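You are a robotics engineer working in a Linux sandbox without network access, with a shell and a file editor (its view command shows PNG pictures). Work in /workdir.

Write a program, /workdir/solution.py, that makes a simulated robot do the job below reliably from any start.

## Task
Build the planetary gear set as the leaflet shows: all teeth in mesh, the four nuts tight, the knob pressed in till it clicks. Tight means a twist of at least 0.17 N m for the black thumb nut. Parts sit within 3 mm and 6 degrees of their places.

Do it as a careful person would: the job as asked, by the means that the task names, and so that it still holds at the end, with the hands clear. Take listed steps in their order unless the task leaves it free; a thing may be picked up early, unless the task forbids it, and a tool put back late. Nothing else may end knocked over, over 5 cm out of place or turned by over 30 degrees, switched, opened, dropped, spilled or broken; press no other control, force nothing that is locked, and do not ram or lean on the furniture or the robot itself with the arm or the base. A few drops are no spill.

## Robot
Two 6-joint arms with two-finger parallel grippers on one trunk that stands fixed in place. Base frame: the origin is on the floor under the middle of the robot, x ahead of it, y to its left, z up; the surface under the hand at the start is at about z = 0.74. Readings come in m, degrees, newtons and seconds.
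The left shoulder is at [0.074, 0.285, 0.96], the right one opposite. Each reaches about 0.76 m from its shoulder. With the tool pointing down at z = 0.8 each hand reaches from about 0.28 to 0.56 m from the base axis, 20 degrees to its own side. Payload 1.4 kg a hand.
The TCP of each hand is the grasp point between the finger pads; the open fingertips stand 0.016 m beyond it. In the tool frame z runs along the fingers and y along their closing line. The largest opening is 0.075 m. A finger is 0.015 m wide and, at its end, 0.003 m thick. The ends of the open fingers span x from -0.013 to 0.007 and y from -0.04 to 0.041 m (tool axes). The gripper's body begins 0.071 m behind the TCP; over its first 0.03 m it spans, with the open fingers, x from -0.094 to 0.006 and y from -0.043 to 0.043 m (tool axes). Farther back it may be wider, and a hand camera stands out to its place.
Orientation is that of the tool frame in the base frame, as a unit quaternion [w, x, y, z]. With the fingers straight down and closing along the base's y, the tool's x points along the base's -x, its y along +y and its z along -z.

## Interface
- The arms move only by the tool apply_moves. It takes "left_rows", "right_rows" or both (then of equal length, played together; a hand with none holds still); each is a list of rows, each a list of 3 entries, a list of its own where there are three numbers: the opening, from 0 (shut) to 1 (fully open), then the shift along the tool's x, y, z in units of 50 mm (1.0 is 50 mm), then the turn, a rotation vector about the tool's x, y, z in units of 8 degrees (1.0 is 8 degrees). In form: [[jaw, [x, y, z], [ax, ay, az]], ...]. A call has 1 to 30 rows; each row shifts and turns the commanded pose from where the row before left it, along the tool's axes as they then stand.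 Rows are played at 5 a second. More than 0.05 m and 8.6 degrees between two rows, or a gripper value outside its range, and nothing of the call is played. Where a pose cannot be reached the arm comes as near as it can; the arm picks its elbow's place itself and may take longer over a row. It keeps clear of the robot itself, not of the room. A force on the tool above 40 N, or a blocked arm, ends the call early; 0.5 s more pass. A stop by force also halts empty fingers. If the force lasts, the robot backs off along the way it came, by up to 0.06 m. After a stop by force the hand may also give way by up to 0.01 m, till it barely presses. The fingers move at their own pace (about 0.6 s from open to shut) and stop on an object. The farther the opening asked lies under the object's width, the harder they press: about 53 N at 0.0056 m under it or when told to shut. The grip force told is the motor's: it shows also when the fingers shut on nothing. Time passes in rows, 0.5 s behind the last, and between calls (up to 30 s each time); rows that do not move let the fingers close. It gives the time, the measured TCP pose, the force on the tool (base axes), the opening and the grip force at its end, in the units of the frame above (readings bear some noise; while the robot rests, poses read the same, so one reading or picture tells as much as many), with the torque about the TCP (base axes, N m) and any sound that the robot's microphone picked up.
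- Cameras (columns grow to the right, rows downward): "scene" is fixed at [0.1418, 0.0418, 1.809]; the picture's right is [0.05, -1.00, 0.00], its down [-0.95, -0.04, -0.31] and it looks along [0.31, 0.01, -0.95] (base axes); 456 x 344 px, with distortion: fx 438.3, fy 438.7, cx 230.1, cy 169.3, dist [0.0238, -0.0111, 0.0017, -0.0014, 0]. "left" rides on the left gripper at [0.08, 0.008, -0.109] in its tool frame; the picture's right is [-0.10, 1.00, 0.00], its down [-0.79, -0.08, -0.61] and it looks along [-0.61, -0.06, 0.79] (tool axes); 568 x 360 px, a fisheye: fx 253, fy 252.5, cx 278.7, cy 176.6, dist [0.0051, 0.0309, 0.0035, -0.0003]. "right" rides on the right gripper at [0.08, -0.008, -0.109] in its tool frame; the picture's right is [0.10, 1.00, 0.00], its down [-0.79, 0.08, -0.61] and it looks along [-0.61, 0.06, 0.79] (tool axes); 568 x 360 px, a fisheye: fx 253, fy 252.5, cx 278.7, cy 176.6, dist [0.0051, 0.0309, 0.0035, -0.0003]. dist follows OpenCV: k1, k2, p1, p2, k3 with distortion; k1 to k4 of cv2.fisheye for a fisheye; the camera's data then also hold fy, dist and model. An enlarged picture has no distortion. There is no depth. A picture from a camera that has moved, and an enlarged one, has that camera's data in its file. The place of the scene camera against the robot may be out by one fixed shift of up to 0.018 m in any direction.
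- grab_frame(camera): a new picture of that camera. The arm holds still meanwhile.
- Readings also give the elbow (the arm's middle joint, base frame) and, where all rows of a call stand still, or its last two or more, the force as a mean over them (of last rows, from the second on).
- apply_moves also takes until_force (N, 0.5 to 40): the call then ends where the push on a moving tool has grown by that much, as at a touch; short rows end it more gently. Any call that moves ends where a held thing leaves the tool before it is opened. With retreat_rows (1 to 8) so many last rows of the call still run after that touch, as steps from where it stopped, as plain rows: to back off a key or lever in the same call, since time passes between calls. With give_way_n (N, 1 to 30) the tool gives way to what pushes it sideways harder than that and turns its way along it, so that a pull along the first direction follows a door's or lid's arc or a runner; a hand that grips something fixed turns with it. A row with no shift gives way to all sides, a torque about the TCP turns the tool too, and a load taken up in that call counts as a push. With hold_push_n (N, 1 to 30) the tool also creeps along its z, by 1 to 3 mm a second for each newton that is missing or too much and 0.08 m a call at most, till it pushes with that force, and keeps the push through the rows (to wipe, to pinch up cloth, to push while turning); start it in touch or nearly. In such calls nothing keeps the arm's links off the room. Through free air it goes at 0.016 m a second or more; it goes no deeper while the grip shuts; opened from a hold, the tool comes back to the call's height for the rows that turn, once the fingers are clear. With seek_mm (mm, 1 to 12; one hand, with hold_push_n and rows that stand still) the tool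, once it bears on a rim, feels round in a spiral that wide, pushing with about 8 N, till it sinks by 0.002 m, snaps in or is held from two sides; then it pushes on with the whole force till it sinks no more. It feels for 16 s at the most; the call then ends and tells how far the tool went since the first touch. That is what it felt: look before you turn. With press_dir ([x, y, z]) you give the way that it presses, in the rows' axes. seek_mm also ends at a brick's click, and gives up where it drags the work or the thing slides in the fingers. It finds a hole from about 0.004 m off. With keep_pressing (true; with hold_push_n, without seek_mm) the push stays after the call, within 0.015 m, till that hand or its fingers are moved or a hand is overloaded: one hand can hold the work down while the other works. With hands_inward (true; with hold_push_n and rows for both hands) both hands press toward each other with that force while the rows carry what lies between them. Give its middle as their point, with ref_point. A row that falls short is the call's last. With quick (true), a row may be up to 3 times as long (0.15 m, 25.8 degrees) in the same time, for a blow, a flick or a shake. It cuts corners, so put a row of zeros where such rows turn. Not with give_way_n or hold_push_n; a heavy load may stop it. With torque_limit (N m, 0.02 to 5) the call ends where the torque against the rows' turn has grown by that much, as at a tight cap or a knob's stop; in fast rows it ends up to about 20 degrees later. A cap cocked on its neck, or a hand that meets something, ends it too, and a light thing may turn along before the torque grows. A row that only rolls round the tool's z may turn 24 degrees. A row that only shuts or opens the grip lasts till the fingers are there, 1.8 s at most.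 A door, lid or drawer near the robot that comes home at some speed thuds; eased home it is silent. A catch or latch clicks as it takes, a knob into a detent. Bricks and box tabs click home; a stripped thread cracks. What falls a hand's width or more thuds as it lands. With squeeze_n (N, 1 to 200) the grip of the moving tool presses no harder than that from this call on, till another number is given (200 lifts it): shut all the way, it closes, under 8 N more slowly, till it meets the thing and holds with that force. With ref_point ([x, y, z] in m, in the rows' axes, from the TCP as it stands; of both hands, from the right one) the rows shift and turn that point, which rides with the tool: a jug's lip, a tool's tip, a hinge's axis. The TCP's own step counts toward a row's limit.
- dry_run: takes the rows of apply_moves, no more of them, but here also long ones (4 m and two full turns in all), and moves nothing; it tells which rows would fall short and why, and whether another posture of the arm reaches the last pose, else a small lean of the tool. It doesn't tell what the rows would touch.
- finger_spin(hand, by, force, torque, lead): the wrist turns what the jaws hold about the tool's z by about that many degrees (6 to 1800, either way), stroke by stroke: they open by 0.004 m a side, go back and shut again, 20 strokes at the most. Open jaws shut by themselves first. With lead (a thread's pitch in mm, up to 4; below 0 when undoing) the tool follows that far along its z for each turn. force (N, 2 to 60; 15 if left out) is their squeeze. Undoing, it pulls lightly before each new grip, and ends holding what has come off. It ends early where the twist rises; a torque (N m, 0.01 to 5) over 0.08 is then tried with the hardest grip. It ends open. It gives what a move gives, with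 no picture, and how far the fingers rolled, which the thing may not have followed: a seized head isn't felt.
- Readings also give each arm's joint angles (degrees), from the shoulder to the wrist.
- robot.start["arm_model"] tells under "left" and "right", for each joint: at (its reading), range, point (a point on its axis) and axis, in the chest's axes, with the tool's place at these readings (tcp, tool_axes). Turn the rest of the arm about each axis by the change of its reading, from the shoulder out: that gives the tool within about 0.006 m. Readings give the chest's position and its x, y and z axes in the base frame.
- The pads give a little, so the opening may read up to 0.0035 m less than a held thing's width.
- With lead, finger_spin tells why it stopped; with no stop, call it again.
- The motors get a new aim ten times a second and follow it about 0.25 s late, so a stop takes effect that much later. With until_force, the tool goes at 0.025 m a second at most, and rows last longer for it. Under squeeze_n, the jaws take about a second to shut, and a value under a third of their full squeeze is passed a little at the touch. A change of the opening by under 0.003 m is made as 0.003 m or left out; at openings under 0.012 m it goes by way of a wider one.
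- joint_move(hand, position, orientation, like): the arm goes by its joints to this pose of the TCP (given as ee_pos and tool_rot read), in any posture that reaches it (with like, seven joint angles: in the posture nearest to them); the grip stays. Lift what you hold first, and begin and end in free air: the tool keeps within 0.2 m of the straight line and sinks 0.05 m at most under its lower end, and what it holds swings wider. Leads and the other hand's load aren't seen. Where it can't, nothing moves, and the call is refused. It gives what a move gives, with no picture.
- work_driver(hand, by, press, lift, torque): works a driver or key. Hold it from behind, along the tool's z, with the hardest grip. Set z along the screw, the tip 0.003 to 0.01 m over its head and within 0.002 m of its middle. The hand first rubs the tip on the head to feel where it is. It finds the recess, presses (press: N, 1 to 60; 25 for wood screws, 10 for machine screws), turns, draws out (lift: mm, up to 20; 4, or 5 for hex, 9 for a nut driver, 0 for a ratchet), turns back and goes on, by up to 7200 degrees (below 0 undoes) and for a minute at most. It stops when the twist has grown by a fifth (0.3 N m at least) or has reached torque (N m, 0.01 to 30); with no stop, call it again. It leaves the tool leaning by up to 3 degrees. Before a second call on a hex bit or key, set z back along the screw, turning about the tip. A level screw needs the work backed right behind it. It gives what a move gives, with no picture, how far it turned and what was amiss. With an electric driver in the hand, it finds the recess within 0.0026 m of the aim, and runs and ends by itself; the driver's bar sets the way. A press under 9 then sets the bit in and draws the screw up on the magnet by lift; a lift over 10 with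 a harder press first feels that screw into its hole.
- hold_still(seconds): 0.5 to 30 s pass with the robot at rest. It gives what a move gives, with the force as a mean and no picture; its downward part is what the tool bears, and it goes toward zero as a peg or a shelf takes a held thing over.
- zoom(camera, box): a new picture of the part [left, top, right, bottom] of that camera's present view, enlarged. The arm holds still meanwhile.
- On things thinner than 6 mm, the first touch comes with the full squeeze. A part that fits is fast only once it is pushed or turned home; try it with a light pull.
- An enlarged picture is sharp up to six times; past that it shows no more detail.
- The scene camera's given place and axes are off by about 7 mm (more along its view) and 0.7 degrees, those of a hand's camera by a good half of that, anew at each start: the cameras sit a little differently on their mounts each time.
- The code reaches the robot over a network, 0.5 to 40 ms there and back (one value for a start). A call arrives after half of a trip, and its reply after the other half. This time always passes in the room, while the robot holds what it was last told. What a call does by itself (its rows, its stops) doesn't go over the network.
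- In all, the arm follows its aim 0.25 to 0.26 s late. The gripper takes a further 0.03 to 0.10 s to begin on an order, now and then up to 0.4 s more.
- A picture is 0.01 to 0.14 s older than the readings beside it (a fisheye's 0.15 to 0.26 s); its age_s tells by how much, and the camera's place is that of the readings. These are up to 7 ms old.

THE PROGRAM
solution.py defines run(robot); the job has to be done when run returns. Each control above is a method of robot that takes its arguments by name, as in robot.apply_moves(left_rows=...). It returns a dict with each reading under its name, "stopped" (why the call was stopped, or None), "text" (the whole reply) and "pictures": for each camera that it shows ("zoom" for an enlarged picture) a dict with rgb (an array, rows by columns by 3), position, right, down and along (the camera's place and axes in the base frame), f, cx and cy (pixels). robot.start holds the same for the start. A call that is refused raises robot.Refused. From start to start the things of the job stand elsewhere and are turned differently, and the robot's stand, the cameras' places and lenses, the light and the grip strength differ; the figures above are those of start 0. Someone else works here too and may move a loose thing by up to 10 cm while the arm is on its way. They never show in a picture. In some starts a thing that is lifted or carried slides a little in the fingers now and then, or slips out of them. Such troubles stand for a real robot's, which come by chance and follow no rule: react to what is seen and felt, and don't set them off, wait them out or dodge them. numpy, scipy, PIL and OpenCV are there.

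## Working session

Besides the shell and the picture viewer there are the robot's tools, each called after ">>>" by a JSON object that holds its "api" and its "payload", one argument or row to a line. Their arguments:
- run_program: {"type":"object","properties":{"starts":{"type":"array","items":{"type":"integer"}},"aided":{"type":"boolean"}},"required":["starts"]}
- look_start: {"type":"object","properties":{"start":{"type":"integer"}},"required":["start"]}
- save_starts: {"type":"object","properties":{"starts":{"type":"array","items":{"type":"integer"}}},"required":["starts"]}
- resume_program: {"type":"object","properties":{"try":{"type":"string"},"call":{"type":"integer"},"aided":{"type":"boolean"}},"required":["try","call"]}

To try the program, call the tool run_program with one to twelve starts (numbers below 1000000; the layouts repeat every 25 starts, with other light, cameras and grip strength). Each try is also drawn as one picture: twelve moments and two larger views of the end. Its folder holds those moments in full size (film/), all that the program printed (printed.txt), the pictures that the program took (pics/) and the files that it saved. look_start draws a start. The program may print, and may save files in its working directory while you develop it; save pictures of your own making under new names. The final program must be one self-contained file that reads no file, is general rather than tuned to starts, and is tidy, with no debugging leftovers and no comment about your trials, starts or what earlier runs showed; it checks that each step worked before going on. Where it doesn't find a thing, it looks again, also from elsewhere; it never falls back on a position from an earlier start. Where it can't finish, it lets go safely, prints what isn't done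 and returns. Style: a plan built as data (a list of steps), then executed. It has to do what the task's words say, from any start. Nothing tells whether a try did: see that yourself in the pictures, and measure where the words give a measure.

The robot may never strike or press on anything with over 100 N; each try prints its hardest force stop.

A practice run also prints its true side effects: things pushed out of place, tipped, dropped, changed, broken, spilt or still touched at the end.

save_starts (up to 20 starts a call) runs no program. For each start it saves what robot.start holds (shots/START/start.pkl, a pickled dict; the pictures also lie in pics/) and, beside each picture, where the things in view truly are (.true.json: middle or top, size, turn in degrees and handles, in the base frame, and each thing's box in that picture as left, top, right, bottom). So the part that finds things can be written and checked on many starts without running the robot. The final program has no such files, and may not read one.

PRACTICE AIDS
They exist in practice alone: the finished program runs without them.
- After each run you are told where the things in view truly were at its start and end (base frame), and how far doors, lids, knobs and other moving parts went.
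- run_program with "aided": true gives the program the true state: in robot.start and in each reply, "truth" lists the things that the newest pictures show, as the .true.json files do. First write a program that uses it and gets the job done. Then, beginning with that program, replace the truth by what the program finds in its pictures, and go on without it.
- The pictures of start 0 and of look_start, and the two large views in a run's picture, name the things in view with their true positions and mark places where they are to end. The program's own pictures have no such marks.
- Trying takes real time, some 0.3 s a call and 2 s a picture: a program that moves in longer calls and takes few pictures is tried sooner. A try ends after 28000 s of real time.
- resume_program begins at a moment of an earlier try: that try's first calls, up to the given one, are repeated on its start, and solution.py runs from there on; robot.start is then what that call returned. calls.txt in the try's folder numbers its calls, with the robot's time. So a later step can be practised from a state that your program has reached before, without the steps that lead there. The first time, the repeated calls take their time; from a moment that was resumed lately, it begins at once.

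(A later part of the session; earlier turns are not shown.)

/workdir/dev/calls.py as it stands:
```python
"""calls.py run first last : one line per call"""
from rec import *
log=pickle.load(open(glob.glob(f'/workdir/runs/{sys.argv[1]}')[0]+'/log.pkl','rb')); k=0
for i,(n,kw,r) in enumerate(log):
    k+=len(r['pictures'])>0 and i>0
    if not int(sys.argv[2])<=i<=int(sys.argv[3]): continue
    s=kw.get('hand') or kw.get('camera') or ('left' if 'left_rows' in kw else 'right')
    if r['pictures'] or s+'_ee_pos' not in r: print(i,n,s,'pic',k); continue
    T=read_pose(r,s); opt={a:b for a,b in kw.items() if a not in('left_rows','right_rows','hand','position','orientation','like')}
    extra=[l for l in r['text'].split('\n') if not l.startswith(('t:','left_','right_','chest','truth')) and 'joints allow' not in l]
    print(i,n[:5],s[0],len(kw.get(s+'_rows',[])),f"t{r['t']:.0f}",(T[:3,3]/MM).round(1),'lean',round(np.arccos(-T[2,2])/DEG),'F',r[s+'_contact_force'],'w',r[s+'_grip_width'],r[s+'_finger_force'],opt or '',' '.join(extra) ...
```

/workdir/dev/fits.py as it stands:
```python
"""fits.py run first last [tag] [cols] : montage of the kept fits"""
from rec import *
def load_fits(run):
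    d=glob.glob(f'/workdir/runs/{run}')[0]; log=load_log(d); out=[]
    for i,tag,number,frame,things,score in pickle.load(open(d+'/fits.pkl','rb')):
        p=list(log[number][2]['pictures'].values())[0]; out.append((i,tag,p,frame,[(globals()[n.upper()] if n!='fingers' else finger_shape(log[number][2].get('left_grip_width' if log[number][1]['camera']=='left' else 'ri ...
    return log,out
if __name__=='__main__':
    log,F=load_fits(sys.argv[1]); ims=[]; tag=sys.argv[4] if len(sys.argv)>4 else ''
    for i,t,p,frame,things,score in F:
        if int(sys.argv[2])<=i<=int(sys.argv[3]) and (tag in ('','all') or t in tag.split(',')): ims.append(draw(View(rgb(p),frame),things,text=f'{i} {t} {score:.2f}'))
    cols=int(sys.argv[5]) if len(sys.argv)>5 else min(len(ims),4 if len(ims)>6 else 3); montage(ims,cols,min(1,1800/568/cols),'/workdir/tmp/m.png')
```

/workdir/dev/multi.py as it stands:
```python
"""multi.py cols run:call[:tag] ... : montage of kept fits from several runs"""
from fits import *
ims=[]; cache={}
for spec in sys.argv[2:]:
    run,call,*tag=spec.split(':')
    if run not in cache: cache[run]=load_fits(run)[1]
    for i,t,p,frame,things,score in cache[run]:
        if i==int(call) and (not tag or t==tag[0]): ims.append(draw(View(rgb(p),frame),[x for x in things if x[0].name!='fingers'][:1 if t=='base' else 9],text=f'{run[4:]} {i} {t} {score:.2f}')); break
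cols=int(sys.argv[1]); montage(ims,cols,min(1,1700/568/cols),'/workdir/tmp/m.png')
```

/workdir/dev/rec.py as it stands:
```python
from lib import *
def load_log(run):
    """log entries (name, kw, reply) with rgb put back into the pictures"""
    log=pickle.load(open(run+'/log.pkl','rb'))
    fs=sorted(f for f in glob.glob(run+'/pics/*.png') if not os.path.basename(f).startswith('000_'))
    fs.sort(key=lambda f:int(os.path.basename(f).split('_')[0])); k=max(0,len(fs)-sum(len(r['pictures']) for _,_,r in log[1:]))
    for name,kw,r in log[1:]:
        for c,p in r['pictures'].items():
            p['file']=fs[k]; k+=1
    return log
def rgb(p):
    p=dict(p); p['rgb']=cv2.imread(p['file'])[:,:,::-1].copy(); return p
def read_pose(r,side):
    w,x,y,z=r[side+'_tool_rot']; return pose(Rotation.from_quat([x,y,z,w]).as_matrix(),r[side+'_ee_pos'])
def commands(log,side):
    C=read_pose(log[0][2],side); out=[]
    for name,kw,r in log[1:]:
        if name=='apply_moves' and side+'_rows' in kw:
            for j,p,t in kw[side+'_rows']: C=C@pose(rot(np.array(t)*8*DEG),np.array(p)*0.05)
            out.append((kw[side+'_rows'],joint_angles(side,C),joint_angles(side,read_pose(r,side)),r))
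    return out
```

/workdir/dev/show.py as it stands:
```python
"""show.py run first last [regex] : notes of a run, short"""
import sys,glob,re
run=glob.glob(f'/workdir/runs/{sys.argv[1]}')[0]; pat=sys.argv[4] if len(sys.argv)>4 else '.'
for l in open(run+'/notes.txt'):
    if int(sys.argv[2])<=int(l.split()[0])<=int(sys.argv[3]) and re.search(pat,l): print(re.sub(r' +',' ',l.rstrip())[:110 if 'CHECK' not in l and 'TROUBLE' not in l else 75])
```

View /workdir/tmp/m.png

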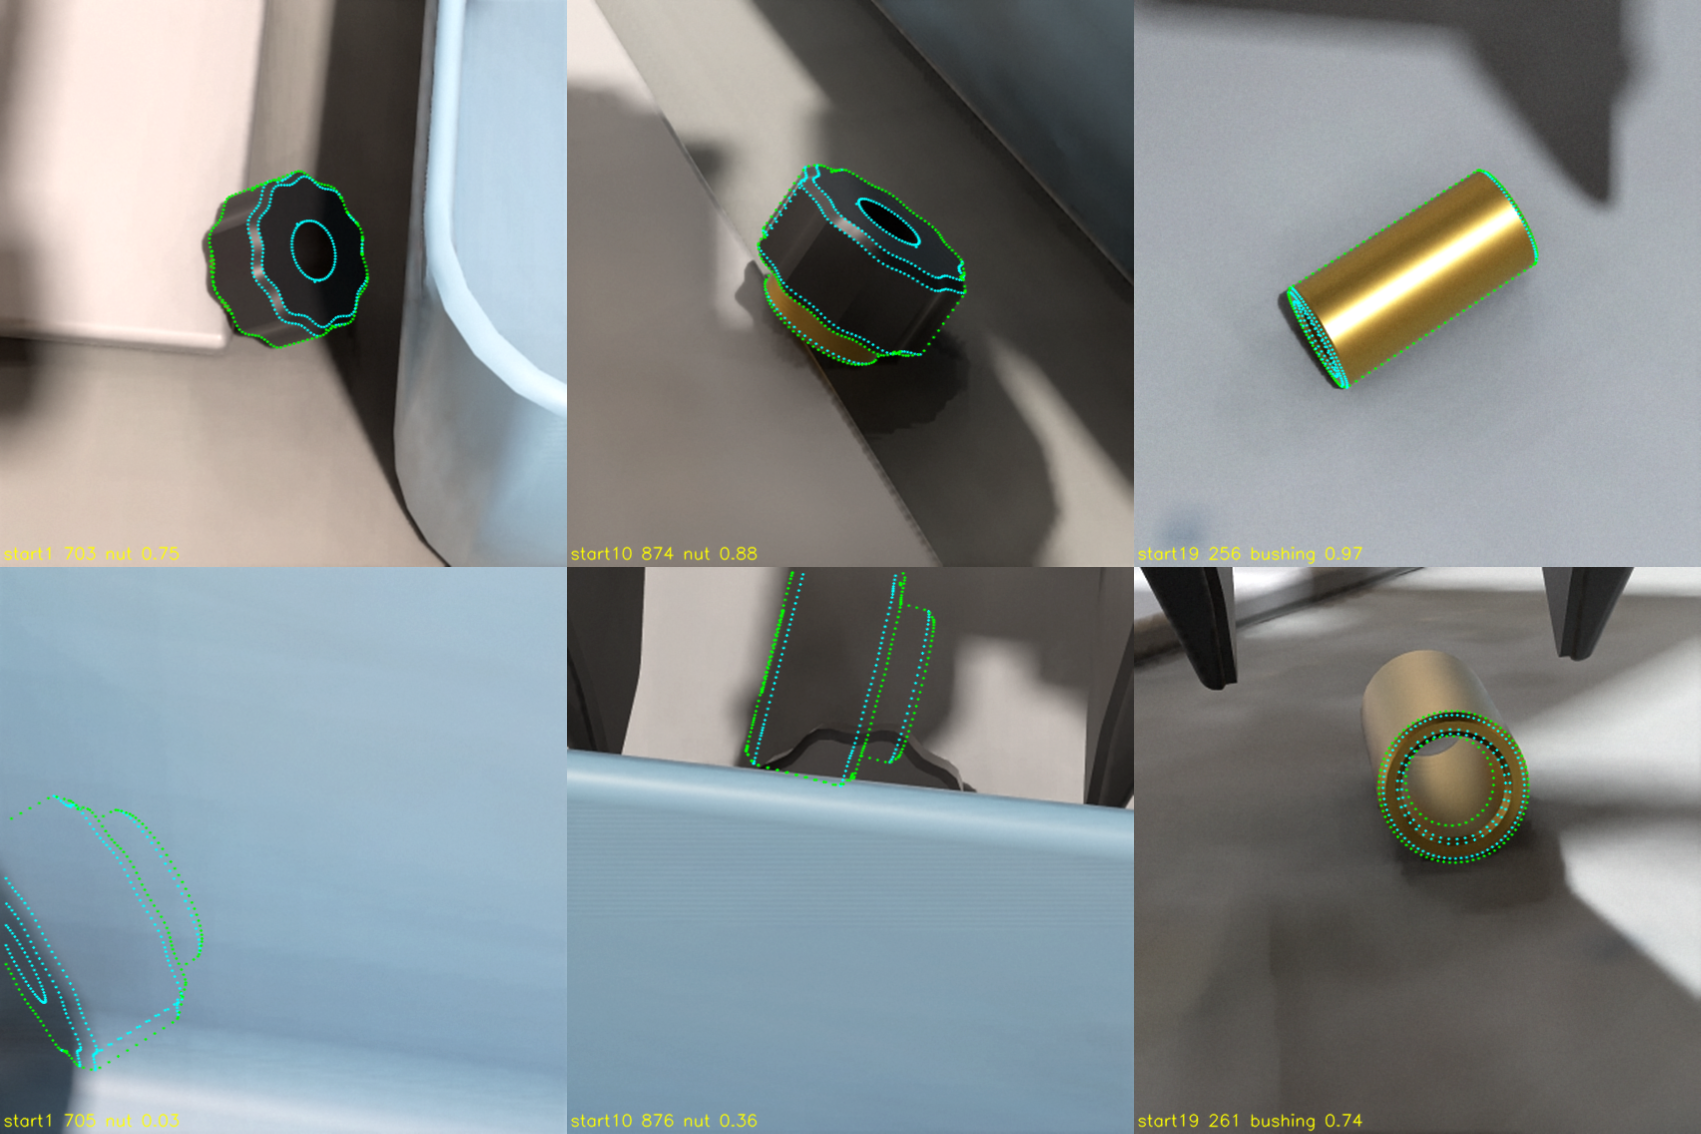

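```bash
cd /workdir && python dev/show.py 032_start16 0 400 'TROUBLE' | head -3;  python dev/show.py 032_start16 178 215 'seen|grasp|TROUBLE|put|grip|held|settle' | head -24; echo; python dev/show.py 032_start3 0 1000 'TROUBLE'; python dev/show.py 032_start3 840 965 'TROUBLE|press|placed|base|STEP|grasp|sink'  | head -50
```

```text
235 TROUBLE the bushing was not gripped ri(0,-1,z14) bu(0,-0,z14) bu(1,-0,z
242 TROUBLE the bushing cannot be got at ri(0,-1,z14) bu(0,-0,z14) bu(1,-0,
247 TROUBLE the bushing cannot be got at ri(0,-1,z14) bu(0,-0,z14) bu(1,-0,
179 seen bushing 0.92 tilt 0.64 [504.5 -23.1 758.3] moved [-0.5 0.5 -0.4]
180 settle [0.7 0.1 -0.2 0.1 -0.1 0.0]
181 grip [1.4 0.5 2.7 0.1 -0.1 0.0] width 11.00
184 held tight 0.88 free 0.89 [-0.1 -0.0 0.4 0.2 0.6 0.1]
184 held 0.88 [-2.5 0.1 -1.4 0.1 0.1 -0.1]
185 settle [2.4 -0.4 -3.4 0.5 -0.3 -0.0]
186 settle [-0.1 0.2 0.6 -0.2 -0.3 -0.1]
187 settle [-1.5 1.1 0.2 -0.2 -0.3 0.0]
188 settle [-0.5 -0.1 0.6 -0.4 -0.1 -0.1]
201 seen bushing 0.93 tilt 0.69 [503.2 -66.0 758.0] moved [1.7 3.5 0.0]
201 grasp bushing right fit lean 0.00 in part 0.00 open 28.30
203 seen bushing 0.81 tilt 0.38 [504.4 -65.3 756.8] moved [1.2 0.7 -1.2]
204 settle [-1.3 -1.4 -1.4 -0.4 0.2 -0.1]
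205 settle [-0.6 -0.1 0.4 -0.2 0.0 0.1]
206 grip [-0.1 -0.0 1.0 -0.0 -0.3 0.1] width 11.00
210 held tight 0.87 free 0.86 [-0.3 0.0 0.8 -0.2 0.7 0.2]
210 held 0.87 [0.2 0.2 -0.1 -0.0 0.2 0.1]
211 settle [3.6 -3.6 -5.3 -0.5 -0.1 0.0]
212 settle [0.5 0.2 1.0 -0.0 -0.5 -0.0]

245 TROUBLE the bushing is not where it was ri(0,1,z14) bu(-0,1,z14) bu(-0,
858 TROUBLE the knob is not home ri(0,0,z14) su(0,0,z14) br(0,0,z40) bu(0,-
884 TROUBLE the knob is not home ri(0,0,z14) su(0,0,z14) br(0,0,z40) bu(0,-
910 TROUBLE the knob is not home ri(0,0,z14) su(0,0,z14) br(0,0,z40) bu(0,-
936 TROUBLE the knob is not home ri(0,0,z14) su(0,0,z14) br(0,0,z40) bu(0,-
844 press 4 [-0.9 1.7 -0.7 0.2 0.2 -0.1] [-0.2 -0.5 5.4]
845 press 8 [-1.3 2.2 -1.3 0.3 0.4 -0.2] [-0.3 0.6 9.1]
846 press 12 [-2.7 3.9 -2.3 0.7 0.9 -0.3] [-0.4 0.7 12.5]
847 press 16 [-4.3 5.3 -3.4 1.2 1.4 -0.3] [0.2 -0.3 17.2]
848 press 20 [-4.7 5.5 -3.8 1.2 1.5 -0.3] [0.6 -0.6 20.9]
849 press 24 [-4.8 5.6 -4.0 1.2 1.6 -0.3] [0.5 -1.0 24.8]
850 press 28 [-6.2 7.5 -5.7 1.6 2.0 -0.3] [0.5 -0.8 28.3]
851 press 32 [-7.2 8.7 -9.4 2.1 2.5 -0.3] [-0.7 -0.7 30.5]
857 base 0.56 [1.1 0.6 -0.3 0.0 -0.1 -0.0]
858 placed 0.83 [0.1 0.2 3.6 -1.5 -0.7 -0.4]
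858 TROUBLE the knob is not home ri(0,0,z14) su(0,0,z14) br(0,0,z40) bu(0,-
861 base 0.49 [-1.5 0.6 0.9 0.1 -0.0 -0.5]
863 base 0.62 [0.3 -0.2 0.6 0.0 -0.0 0.2]
864 placed 0.87 [-0.2 0.8 -4.9 -0.3 0.4 -0.1]
866 base 0.53 [0.4 -0.9 0.2 0.1 -0.0 0.3]
870 press 4 [-1.5 1.5 -0.9 -0.0 0.2 -0.0] [0.5 -0.3 7.2]
871 press 8 [-2.0 2.1 -1.4 0.2 0.4 -0.0] [0.0 0.5 8.9]
872 press 12 [-3.6 4.3 -2.2 0.6 0.7 -0.1] [0.0 -0.1 13.6]
873 press 16 [-4.9 5.0 -3.0 0.6 1.0 -0.2] [-0.7 -0.4 17.1]
874 press 20 [-5.3 5.0 -3.5 0.7 1.3 -0.3] [-1.2 -0.8 19.3]
875 press 24 [-5.9 5.8 -4.3 0.8 1.5 -0.3] [-0.3 -0.5 24.3]
876 press 28 [-7.0 7.0 -5.5 1.3 1.9 -0.3] [0.3 -0.4 28.3]
877 press 32 [-8.1 8.5 -9.2 1.7 2.3 -0.3] [-0.4 -0.1 29.6]
883 base 0.55 [0.5 0.3 -0.2 0.0 -0.1 0.0]
884 placed 0.84 [0.4 -0.1 3.8 -1.6 -1.4 -1.7]
884 TROUBLE the knob is not home ri(0,0,z14) su(0,0,z14) br(0,0,z40) bu(0,-
887 base 0.49 [-1.2 1.0 0.8 0.1 -0.0 -0.4]
889 base 0.61 [-0.0 -0.4 0.8 0.0 -0.1 0.1]
890 placed 0.88 [-0.3 0.8 -4.9 -0.1 0.5 24.3]
892 base 0.52 [0.8 -0.8 0.2 0.1 -0.0 0.3]
896 press 4 [-1.2 1.2 -0.9 0.0 0.2 -0.2] [0.5 -0.3 6.2]
897 press 8 [-1.5 1.9 -1.5 0.2 0.3 -0.1] [0.2 -0.7 10.1]
898 press 12 [-2.8 4.0 -2.3 0.5 0.6 -0.1] [0.8 -0.8 12.0]
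899 press 16 [-3.7 4.7 -2.9 0.6 0.8 -0.2] [-1.3 -0.2 15.9]
900 press 20 [-4.8 5.1 -3.6 0.6 1.2 -0.3] [-1.0 -0.3 19.3]
901 press 24 [-4.9 5.6 -4.1 0.7 1.3 -0.2] [-1.1 -1.1 24.6]
902 press 28 [-6.3 7.3 -5.7 1.1 1.6 -0.2] [-0.4 -0.6 27.8]
903 press 32 [-7.2 8.5 -9.1 1.6 2.0 -0.2] [0.3 0.0 30.6]
909 base 0.53 [0.9 0.4 -0.4 0.0 -0.1 0.1]
910 placed 0.83 [0.7 -0.2 3.6 -1.9 -1.8 -2.9]
910 TROUBLE the knob is not home ri(0,0,z14) su(0,0,z14) br(0,0,z40) bu(0,-
913 base 0.50 [-1.5 0.5 0.6 0.1 -0.0 -0.5]
915 base 0.60 [0.1 0.1 0.7 0.0 -0.0 0.1]
916 placed 0.88 [-0.3 0.8 -4.8 -0.2 0.3 -2.7]
918 base 0.52 [0.7 -1.0 0.2 0.1 -0.0 0.3]
922 press 4 [-1.1 1.4 -0.8 -0.0 0.3 -0.1] [0.4 -0.3 5.7]
923 press 8 [-1.3 1.6 -1.3 -0.0 0.3 -0.1] [-0.1 0.3 9.8]
924 press 12 [-2.6 3.6 -2.3 0.5 0.7 -0.2] [-0.9 0.8 12.9]
925 press 16 [-3.4 4.2 -2.8 0.7 1.0 -0.2] [-0.9 -0.4 16.0]
926 press 20 [-4.2 4.8 -3.6 0.9 1.3 -0.3] [0.7 0.1 22.2]
```

```bash
cd /workdir && python dev/show.py 032_start10 0 500 'TROUBLE|STEP'; python dev/show.py 032_start5 0 1100 'TROUBLE|STEP|grasp' | awk '{printf "%s | ", substr($0,1,62)} NR%2==0{print ""}'
```

```text
120 STEP 0 ring
143 STEP 1 bushing
169 STEP 2 bushing
193 STEP 3 bushing
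219 STEP 4 bushing
240 STEP 5 planet
268 STEP 6 planet
334 STEP 7 planet
370 TROUBLE the planet is not in its place ri(0,1,z14) bu(0,0,z14) pl(-1,1,
376 STEP 7 planet
393 TROUBLE the planet is not in its place ri(0,1,z14) bu(0,0,z14) pl(-0,1,
399 STEP 7 planet
415 TROUBLE the planet is not in its place ri(0,0,z14) bu(0,-1,z14) pl(-0,-
421 STEP 7 planet
437 TROUBLE the planet is not in its place ri(0,1,z14) bu(0,-1,z14) pl(-0,1
443 STEP 7 planet
457 STEP 8 planet
111 STEP 0 ring | 113 grasp ring left fit lean 0.00 in part 0.00 open 30.50 | 
134 STEP 1 bushing | 139 grasp bushing left lay lean 28.95 in part 60.00 open 28.30 | 
158 grasp bushing left lay lean 39.61 in part 52.50 open 28.30 | 178 grasp bushing left lay lean 32.50 in part 60.00 open 28.30 | 
199 grasp bushing left lay lean 39.19 in part 52.50 open 28.30 | 219 grasp bushing left lay lean 38.69 in part 52.50 open 28.30 | 
240 grasp bushing left lay lean 38.90 in part 52.50 open 28.30 | 260 grasp bushing left lay lean 38.60 in part 52.50 open 28.30 | 
278 TROUBLE there is no good grip on the bushing ri(1,1,z14) | 281 STEP 1 bushing | 
284 grasp bushing left lay lean 38.69 in part 52.50 open 28.30 | 304 grasp bushing left stand lean 45.59 in part 45.00 open 28. | 
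326 grasp bushing left fit lean 0.00 in part 0.00 open 28.30 | 346 STEP 2 bushing | 
350 grasp bushing right fit lean 0.00 in part 0.00 open 28.30 | 371 STEP 3 bushing | 
374 grasp bushing right fit lean 7.50 in part 7.50 open 28.30 | 392 STEP 4 bushing | 
395 grasp bushing right fit lean 0.00 in part 0.00 open 28.30 | 421 STEP 5 planet | 
424 grasp planet right fit lean 7.50 in part 7.50 open 38.00 | 447 STEP 6 planet | 
450 grasp planet right fit lean 0.00 in part 0.00 open 38.00 | 486 STEP 7 planet | 
489 grasp planet right fit lean 15.00 in part 15.00 open 38.00 | 518 STEP 8 planet | 
521 grasp planet right stand lean 22.50 in part 22.50 open 38. | 539 grasp planet right fit lean 0.00 in part 0.00 open 38.00 | 
565 STEP 9 sun | 569 grasp sun left fit lean 0.00 in part 0.00 open 38.00 | 
597 STEP 10 bridge | 600 grasp bridge left fit lean 0.00 in part 0.00 open 38.00 | 
620 STEP 11 nut | 624 grasp nut right fit lean 0.00 in part 0.00 open 39.50 | 
696 STEP 12 nut | 700 grasp nut right fit lean 0.00 in part 0.00 open 39.50 | 
782 STEP 13 nut | 829 TROUBLE no nut was found ri(0,0,z14) su(-1,-1,z14) br(0,0, | 
846 STEP 13 nut | 881 TROUBLE no nut was found ri(0,0,z14) su(-1,-1,z14) br(0,0, | 
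898 STEP 13 nut | 932 TROUBLE no nut was found ri(0,0,z14) su(-1,-1,z14) br(0,0, | 
949 STEP 13 nut | 983 TROUBLE no nut was found ri(0,0,z14) su(-1,-1,z14) br(0,0, | 
1001 STEP 13 nut | 1034 TROUBLE no nut was found ri(0,0,z14) su(-1,-1,z14) br(0,0 | 
1051 STEP 13 nut | 1070 TROUBLE the nut cannot be got at ri(0,0,z14) su(-1,-1,z14 | 
1073 STEP 13 nut | 1075 TROUBLE the nut cannot be got at ri(0,0,z14) su(-1,-1,z14 | 
1078 STEP 13 nut | 1081 TROUBLE the nut cannot be got at ri(0,0,z14) su(-1,-1,z14 | 
1084 STEP 13 nut | 1086 TROUBLE the nut cannot be got at ri(0,0,z14) su(-1,-1,z14 | 
1086 STEP 13 nut | 1088 TROUBLE the nut cannot be got at ri(0,0,z14) su(-1,-1,z14 | 
```

```bash
cd /workdir && python dev/show.py 032_start3 826 845 'TROUBLE|press|placed|base|STEP|grasp|sink|miss|held '; python dev/show.py 032_start3 945 965 'press|placed|base|CHECK'; cd dev; python calls.py 032_start3 843 853 | cut -c1-200; OMP_NUM_THREADS=1 python multi.py 3 032_start3:857:base 032_start3:858 032_start3:864 032_start10:369  032_start10:370 032_start10:375; cd ..; python dev/show.py 032_start10 334 395 'TROUBLE|placed|grasp|sink|miss|held |gear|grip'
```

```text
828 base 0.76 [0.2 0.1 -0.4 -0.0 0.1 0.1]
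828 miss [0.7 0.3 0.3 -0.2 0.1 0.0]
829 sink 45.50 turn 0 at 40.80 [-1.0 0.7 0.1 0.1 -0.1] [0.4 0.0 -0.2]
830 sink 37.50 turn 0 at 32.24 [-0.6 0.7 -0.0 0.1 -0.1] [-1.6 1.1 0.4]
835 base 0.75 [-0.4 -0.6 -0.2 -0.0 0.0 -0.1]
836 placed 0.88 [-0.1 0.4 -5.0 -0.3 0.6 -1.0]
839 base 0.47 [2.0 -2.6 0.2 0.0 -0.0 0.5]
844 press 4 [-0.9 1.7 -0.7 0.2 0.2 -0.1] [-0.2 -0.5 5.4]
845 press 8 [-1.3 2.2 -1.3 0.3 0.4 -0.2] [-0.3 0.6 9.1]
948 press 4 [-1.0 0.5 -0.9 0.1 0.1 -0.4] [-0.4 -0.6 6.5]
949 press 8 [-1.2 1.0 -1.3 0.1 0.2 -0.3] [0.3 -0.7 9.6]
950 press 12 [-2.3 2.8 -2.1 0.3 0.6 -0.4] [-0.6 0.5 13.2]
951 press 16 [-3.7 3.6 -3.1 0.3 0.9 -0.6] [0.2 -0.3 16.7]
952 press 20 [-3.4 2.8 -3.9 0.3 1.0 -0.6] [0.1 -0.1 20.2] heard: snap
958 base 0.57 [-0.0 0.2 -0.1 0.1 -0.1 -0.1]
959 placed 0.84 [0.1 -0.1 2.4 -1.8 -0.5 22.3]
959 CHECKPOINT 16 built ri(0,0,z14) su(0,0,z14) br(0,0,z40) bu(0,-0,z14) pl
843 apply l 9 t1688 [299.8  11.  844.5] lean 7 F [-0.5, 0.9, 0.1] w 0.0 42.4  
844 apply l 8 t1690 [299.2  12.3 843.2] lean 7 F [-0.2, -0.5, 5.4] w 0.0 42.5  
845 apply l 8 t1692 [298.8  12.8 842.7] lean 7 F [-0.3, 0.6, 9.1] w 0.0 42.6  
846 apply l 8 t1695 [297.6  14.2 841.7] lean 6 F [-0.4, 0.7, 12.5] w 0.0 42.8  
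847 apply l 8 t1697 [296.1  15.5 840.6] lean 5 F [0.2, -0.3, 17.2] w 0.0 42.1  
848 apply l 8 t1699 [295.7  15.6 840.2] lean 5 F [0.6, -0.6, 20.9] w 0.0 42.1  
849 apply l 8 t1701 [295.6  15.8 840. ] lean 5 F [0.5, -1.0, 24.8] w 0.0 43.0  
850 apply l 8 t1703 [294.3  17.5 838.3] lean 5 F [0.5, -0.8, 28.3] w 0.0 42.1  
851 apply l 8 t1705 [293.4  18.6 834.7] lean 4 F [-0.7, -0.7, 30.5] w 0.0 42.1  
852 apply l 8 t1707 [300.   11.9 843.4] lean 6 F [0.4, -0.1, 3.1] w 0.0 42.1  
853 apply l 1 t1708 [299.7  11.8 843.7] lean 6 F [-0.2, 0.0, 0.7] w 0.0 42.4  
334 placed 0.82 [0.6 0.3 0.5 -0.2 0.0 1.5]
334 gear 0.53 [0.0 0.2 1.5 0.1 0.0 9.6]
334 gear 0.81 [-0.7 0.1 0.2 -0.0 0.0 29.9]
337 grasp planet right fit lean 15.00 in part 15.00 open 38.00
344 grip [0.4 0.3 1.6 -0.2 -0.2 0.2] width 20.60
349 held tight 0.86 free 0.86 [-0.0 -0.0 -0.0 0.1 -0.1 0.0]
349 held 0.86 [0.9 0.0 -0.1 0.1 -0.4 0.2]
350 miss [-0.3 -1.4 -3.6 -0.8 -0.2 0.2] TRUE [-0.6 -1.0] foot 65 tilt 1
352 miss [-0.2 0.6 1.1 0.1 -0.1 0.3] TRUE [-0.6 1.0] foot 60 tilt 0
353 sink 54.50 turn 0 at 49.40 [-0.4 -0.5 -0.1 -0.0 -0.2] [0.1 0.4 1.3]
354 sink 35.50 turn 0 at 32.13 [-0.4 0.1 -0.1 -0.0 -0.2] [0.1 -0.3 0.7]
355 sink 25.50 turn 0 at 29.73 [-0.4 0.1 -0.0 -0.1 -0.1] [-0.5 0.2 4.5]
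356 sink 25.50 turn 0 at 29.98 [-0.4 0.4 0.0 -0.1 -0.1] [-0.3 -0.6 1.5]
357 sink 25.50 turn -4 at 28.76 [-1.2 1.1 0.2 0.1 -3.7] [-0.5 -1.2 4.4]
358 sink 25.50 turn 4 at 28.94 [-0.2 0.7 0.4 -0.1 3.9] [-0.3 -0.4 4.8]
359 sink 25.50 turn -9 at 23.56 [-0.7 -0.3 -0.1 0.1 -8.8] [-1.0 -0.9 2.0]
361 sink 15.50 turn 0 at 23.62 [0.1 0.2 0.0 -0.2 -0.2] [-0.6 0.8 3.1]
362 sink 15.50 turn 0 at 23.85 [0.2 0.0 -0.0 -0.1 0.0] [-0.3 -1.2 2.0]
363 sink 15.50 turn -4 at 23.25 [-0.4 -0.2 -0.2 -0.1 -3.8] [-1.5 0.1 5.2]
364 sink 15.50 turn 4 at 23.62 [-0.3 0.6 0.1 0.1 3.5] [-0.8 1.3 3.2]
370 placed 0.82 [0.7 -0.8 9.3 0.1 -0.3 0.3]
370 gear 0.59 [0.3 -1.2 1.6 0.0 -0.1 1.2]
370 gear 0.79 [-0.7 -0.2 0.0 -0.1 -0.0 -1.3]
370 gear 0.76 [0.3 -0.3 -0.1 -0.0 -0.1 1.9]
370 TROUBLE the planet is not in its place ri(0,1,z14) bu(0,0,z14) pl(-1,1,
378 grasp planet right fit lean 0.00 in part 0.00 open 38.00
383 grip [0.2 -0.5 0.6 -0.1 -0.1 0.2] width 20.30
384 sink 15.50 turn 0 at 22.12 [-0.0 0.8 0.1 0.3 -0.1] [-0.6 -1.6 5.7]
385 sink 15.50 turn 0 at 22.72 [-0.1 1.1 0.2 0.2 0.1] [1.1 -0.2 2.4]
386 sink 15.50 turn -4 at 22.43 [0.1 0.2 0.2 0.1 -3.6] [1.3 1.4 3.8]
387 sink 15.50 turn 4 at 22.19 [0.2 0.5 0.1 0.3 3.5] [-0.8 -0.4 4.5]
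393 placed 0.70 [-0.6 -1.4 9.2 0.3 0.3 -3.4]
393 gear 0.60 [-1.1 -0.8 1.8 0.2 -0.1 1.1]
393 gear 0.72 [-1.0 0.1 0.2 -0.0 -0.0 2.6]
393 gear 0.56 [-0.2 -0.5 0.1 0.0 0.0 3.2]
393 TROUBLE the planet is not in its place ri(0,1,z14) bu(0,0,z14) pl(-0,1,
```

View /workdir/tmp/m.png

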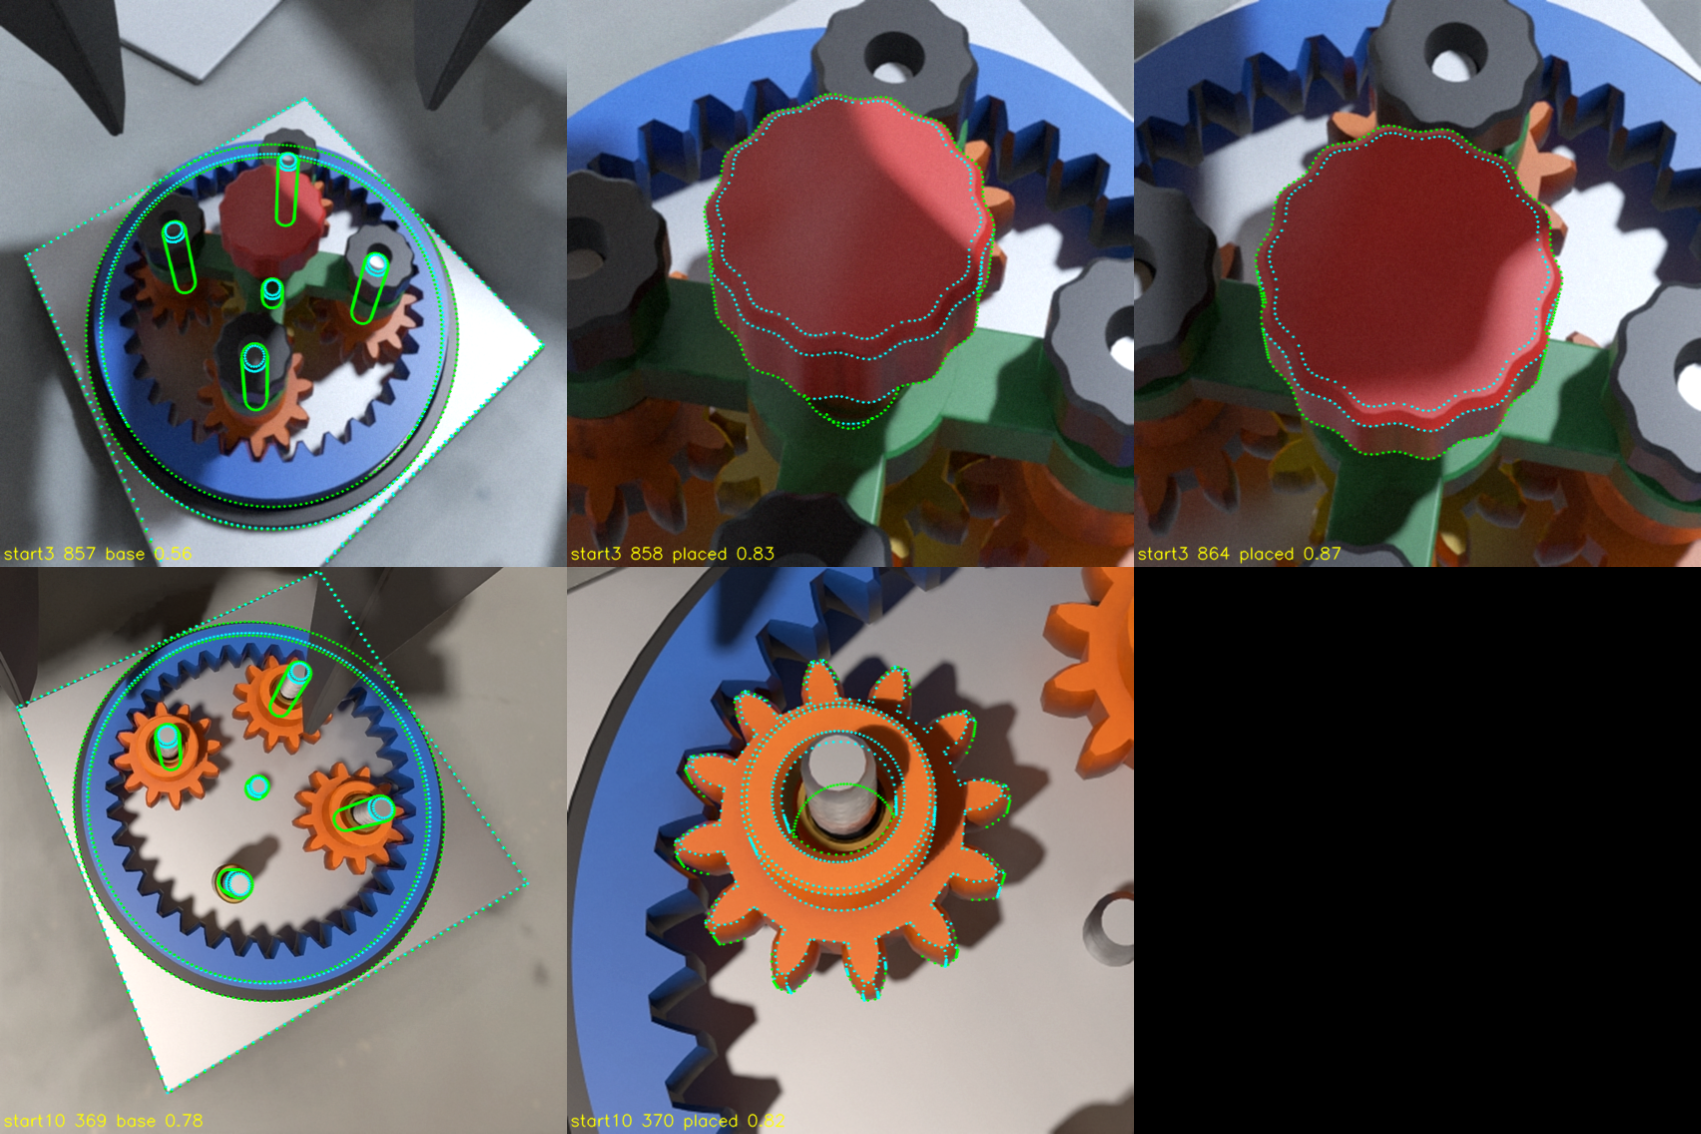

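```bash
cd /workdir && python dev/show.py 032_start10 399 460 'TROUBLE|placed|sink|miss|CHECK'; python dev/show.py 032_start10 268 334 'placed|sink|miss|grasp'; cd dev; python - <<'EOF'
from rec import *
log=load_log('/workdir/runs/032_start3')
for i in (844,870,896,922,948,952,953): print(i,log[i][2]['left_ee_pos'],log[i][2]['left_contact_force'],log[i][2]['left_torque'])
for i in (835,836,857,858,884,958,959):
    print(i,[(t['name'],t['centre'],t.get('foot_top_z'),t.get('tilt')) for t in log[i][2].get('truth',[]) if 'knob' in t['name'] or 'sun' in t['name']])
log=load_log('/workdir/runs/032_start10')
for i in (334,369,392,414,436,456):
    print(i,[(t['name'][:4],t['centre'],t.get('foot_top_z')[0],t.get('tilt'),t['yaw']) for t in log[i][2].get('truth',[]) if t['centre'][0]<0.38 and ('gear' in t['name'])])
EOF
grep -n "def finger_shape" -A22 ../src/20_shapes.py
```

```text
406 sink 15.50 turn 0 at 20.27 [0.7 0.2 0.2 0.1 -0.3] [-0.6 1.0 7.2]
407 sink 15.50 turn 0 at 20.68 [0.6 0.5 0.3 0.1 -0.1] [0.3 -0.6 2.8]
408 sink 15.50 turn -4 at 20.57 [0.6 0.4 0.2 -0.1 -3.9] [0.2 1.4 2.8]
409 sink 15.50 turn 4 at 20.44 [0.4 0.7 0.1 0.1 3.7] [-0.1 -0.4 6.4]
415 placed 0.66 [0.1 -1.2 9.4 0.3 0.3 -1.9]
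415 TROUBLE the planet is not in its place ri(0,0,z14) bu(0,-1,z14) pl(-0,-
428 sink 15.50 turn 0 at 20.79 [0.3 0.4 0.5 0.0 -0.4] [-1.3 -0.8 5.7]
429 sink 15.50 turn 0 at 21.24 [0.4 0.5 0.4 0.1 -0.3] [-0.4 -1.2 1.9]
430 sink 15.50 turn -4 at 21.42 [0.1 0.9 0.3 -0.1 -3.9] [0.9 1.5 3.1]
431 sink 15.50 turn 4 at 20.97 [-0.1 0.7 -0.1 0.3 3.7] [-0.6 -0.5 4.8]
437 placed 0.67 [0.3 -1.3 9.3 0.1 0.3 -3.0]
437 TROUBLE the planet is not in its place ri(0,1,z14) bu(0,-1,z14) pl(-0,1
450 sink 15.50 turn 0 at 22.15 [-0.2 0.2 0.4 0.0 -0.3] [-0.3 -0.3 7.6]
451 sink 15.50 turn 0 at 15.39 [-0.6 0.4 0.3 0.1 -0.1] [-1.1 -0.5 0.2]
457 placed 0.66 [0.4 -1.3 0.8 -0.1 -0.1 -2.2]
457 CHECKPOINT 8 built ri(0,1,z14) bu(0,0,z14) pl(-0,1,z14) bu(-0,1,z14) pl
268 placed 0.70 [-0.8 -0.1 0.8 -0.2 -0.1 0.6]
271 grasp planet left stand lean 54.08 in part 37.50 open 38.00
292 grasp planet right fit lean 0.00 in part 0.00 open 38.00
301 miss [1.7 -1.1 -4.7 0.1 -0.1 -1.2] TRUE [1.0 -1.4] foot 66 tilt 1
305 miss [-0.8 0.6 0.2 0.0 -0.0 0.0] TRUE [-2.0 0.6] foot 62 tilt 0
306 sink 54.50 turn 0 at 52.36 [0.6 1.2 0.2 -0.1 0.1] [0.7 -0.6 -0.2]
307 sink 35.50 turn 0 at 40.80 [0.8 2.5 0.4 -0.2 0.2] [0.7 2.0 5.1]
308 sink 35.50 turn 0 at 41.29 [0.8 2.6 0.4 -0.2 0.2] [-0.9 -0.6 0.1]
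309 sink 35.50 turn -4 at 40.92 [-0.4 2.7 0.2 -0.1 -3.8] [-0.1 -1.0 1.6]
310 sink 35.50 turn 4 at 41.35 [-0.3 2.5 0.5 0.1 3.9] [0.0 0.7 2.8]
311 sink 35.50 turn -9 at 40.74 [0.3 1.6 -0.1 -0.2 -8.6] [-0.5 -0.5 3.3]
312 sink 35.50 turn 9 at 41.24 [0.2 2.5 0.5 0.1 9.1] [0.3 1.1 2.4]
313 sink 35.50 turn -15 at 40.64 [1.1 1.0 -0.1 -0.2 -14.5] [-0.7 -1.2 3.2]
315 sink 35.50 turn 15 at 41.43 [-0.1 3.1 0.6 -0.0 14.9] [0.4 1.0 2.7]
319 sink 35.50 turn 0 at 40.69 [0.7 2.4 0.3 -0.4 0.2] [-0.3 0.5 6.2]
320 sink 35.50 turn 0 at 41.79 [0.6 2.5 0.3 -0.4 0.1] [-1.1 -1.6 1.0]
321 sink 35.50 turn -4 at 41.01 [0.3 2.3 0.1 -0.4 -3.8] [-0.7 0.4 3.2]
322 sink 35.50 turn 4 at 41.45 [0.8 2.4 0.4 0.0 3.8] [-0.1 0.2 2.6]
323 sink 35.50 turn -9 at 40.64 [1.0 1.7 -0.2 -0.1 -8.7] [0.1 0.7 4.0]
324 sink 35.50 turn 9 at 41.38 [1.1 2.6 0.2 -0.3 8.9] [0.1 1.4 2.2]
325 sink 35.50 turn -15 at 33.27 [0.0 0.6 -0.5 0.1 -14.6] [-0.1 -0.3 0.4]
327 sink 25.50 turn 0 at 19.98 [-0.0 0.3 -0.0 -0.2 0.0] [-0.4 0.6 0.1]
328 sink 15.50 turn 0 at 15.29 [-0.1 0.7 0.0 -0.3 0.1] [0.1 0.1 3.1]
334 placed 0.82 [0.6 0.3 0.5 -0.2 0.0 1.5]
844 [0.2992, 0.0123, 0.8432] [-0.2, -0.5, 5.4] [0.06, 0.0, 0.01]
870 [0.299, 0.0122, 0.8429] [0.5, -0.3, 7.2] [0.01, -0.01, 0.0]
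896 [0.2993, 0.0121, 0.843] [0.5, -0.3, 6.2] [0.04, 0.03, -0.02]
922 [0.2995, 0.0122, 0.8431] [0.4, -0.3, 5.7] [0.0, 0.03, 0.05]
948 [0.2994, 0.0109, 0.843] [-0.4, -0.6, 6.5] [0.02, -0.01, 0.04]
952 [0.2972, 0.013, 0.84] [0.1, -0.1, 20.2] [0.05, 0.06, 0.01]
953 [0.2998, 0.0105, 0.8425] [-1.0, -0.3, 1.0] [-0.01, -0.03, -0.01]
835 [('sun gear', [0.298, 0.01, 0.766], [0.754, 0.778], 0)]
836 [('sun gear', [0.298, 0.01, 0.766], [0.754, 0.778], 0)]
857 [('sun gear', [0.298, 0.01, 0.766], [0.754, 0.778], 0)]
858 [('sun gear', [0.298, 0.01, 0.766], [0.754, 0.778], 0)]
884 [('sun gear', [0.298, 0.01, 0.766], [0.754, 0.778], 0)]
958 [('sun gear', [0.298, 0.01, 0.766], [0.754, 0.778], 0)]
959 [('sun gear', [0.298, 0.01, 0.766], [0.754, 0.778], 0)]
334 [('gear', [0.307, -0.003, 0.769], 0.74, 0, -127.0), ('ring', [0.308, -0.003, 0.762], 0.754, 0, -29.0), ('plan', [0.303, 0.033, 0.766], 0.754, 0, -144.0), ('plan', [0.342, 0.002, 0.766], 0.754, 0, -116.0)]
369 [('gear', [0.307, -0.003, 0.769], 0.74, 0, -127.0), ('ring', [0.307, -0.004, 0.762], 0.754, 0, -28.0), ('plan', [0.303, 0.032, 0.766], 0.754, 0, -142.0), ('plan', [0.272, -0.009, 0.774], 0.762, 0, 126.0), ('plan', [0.342, 0.002, 0.766], 0.754, 0, -118.0)]
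392 [('gear', [0.307, -0.003, 0.769], 0.74, 0, -127.0), ('ring', [0.307, -0.004, 0.762], 0.754, 0, -27.0), ('plan', [0.302, 0.032, 0.766], 0.754, 0, -139.0), ('plan', [0.271, -0.009, 0.774], 0.762, 0, 129.0), ('plan', [0.342, 0.002, 0.766], 0.754, 0, -115.0)]
414 [('gear', [0.307, -0.004, 0.769], 0.74, 0, -127.0), ('ring', [0.307, -0.004, 0.762], 0.754, 0, -25.0), ('plan', [0.302, 0.032, 0.766], 0.754, 0, -135.0), ('plan', [0.272, -0.01, 0.774], 0.762, 1, 134.0), ('plan', [0.342, 0.002, 0.766], 0.754, 0, -111.0)]
436 [('gear', [0.307, -0.004, 0.769], 0.74, 0, -127.0), ('ring', [0.307, -0.005, 0.762], 0.754, 0, -24.0), ('plan', [0.302, 0.031, 0.766], 0.754, 0, -132.0), ('plan', [0.272, -0.01, 0.774], 0.762, 0, 137.0), ('plan', [0.342, 0.002, 0.766], 0.754, 0, -108.0)]
456 [('gear', [0.307, -0.004, 0.769], 0.74, 0, -127.0), ('ring', [0.307, -0.005, 0.762], 0.754, 0, -23.0), ('plan', [0.302, 0.031, 0.766], 0.754, 0, -131.0), ('plan', [0.272, -0.01, 0.766], 0.754, 0, 138.0), ('plan', [0.342, 0.002, 0.766], 0.754, 0, -107.0)]
191:def finger_shape(width):
192-    """Both fingers in the tool's frame."""
193-    sections = [(-56, 5, -80, 24), (-29, 4.7, -38.8, 13.5), (-10, 6.2, -26.3, 5.9), (7, 5.3, -15.2, 3.9),
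194-                (14.5, 5.2, -7.6, 2.55), (16, 3.5, -6.3, 1.8)]
195-    pieces = []
196-    for side in (1, -1):
197-        stack = [(z, oblong((front - back) / 2, thick / 2, 48) + [(front + back) / 2, side * (thick / 2 - 0.9)])
198-                 for z, front, back, thick in sections]
199-        for part, edges in ((stack[:2], False), (stack[1:3], True), (stack[2:], True)):
200-            pieces.append(Piece("dark", part, count=48, at=(0, side * (width / MM / 2 + 0.9)), edges=edges))
201-    shape = Shape("fingers", "dark", pieces)
202-    shape.middle = UP * 16 * MM
203-    return shape
204-
205-
206-def block(low, high, spacing):
207-    axes = [np.linspace(a, b, int((b - a) / spacing) + 2) for a, b in zip(low, high)]
208-    points = np.stack(np.meshgrid(*axes), -1).reshape(-1, 3)
209-    return points[((points == low) | (points == high)).any(1)] * MM
210-
211-
212-FINGER_SKIN = np.vstack([piece.skin(spacing * MM) for piece, spacing in zip(finger_shape(0).pieces, (9, 6, 3))])
213-BODY_SKIN = np.vstack([block((-94, -50, -130), (6, 50, -71), 12), block((66, -20, -130), (94, 20, -100), 8)])
```

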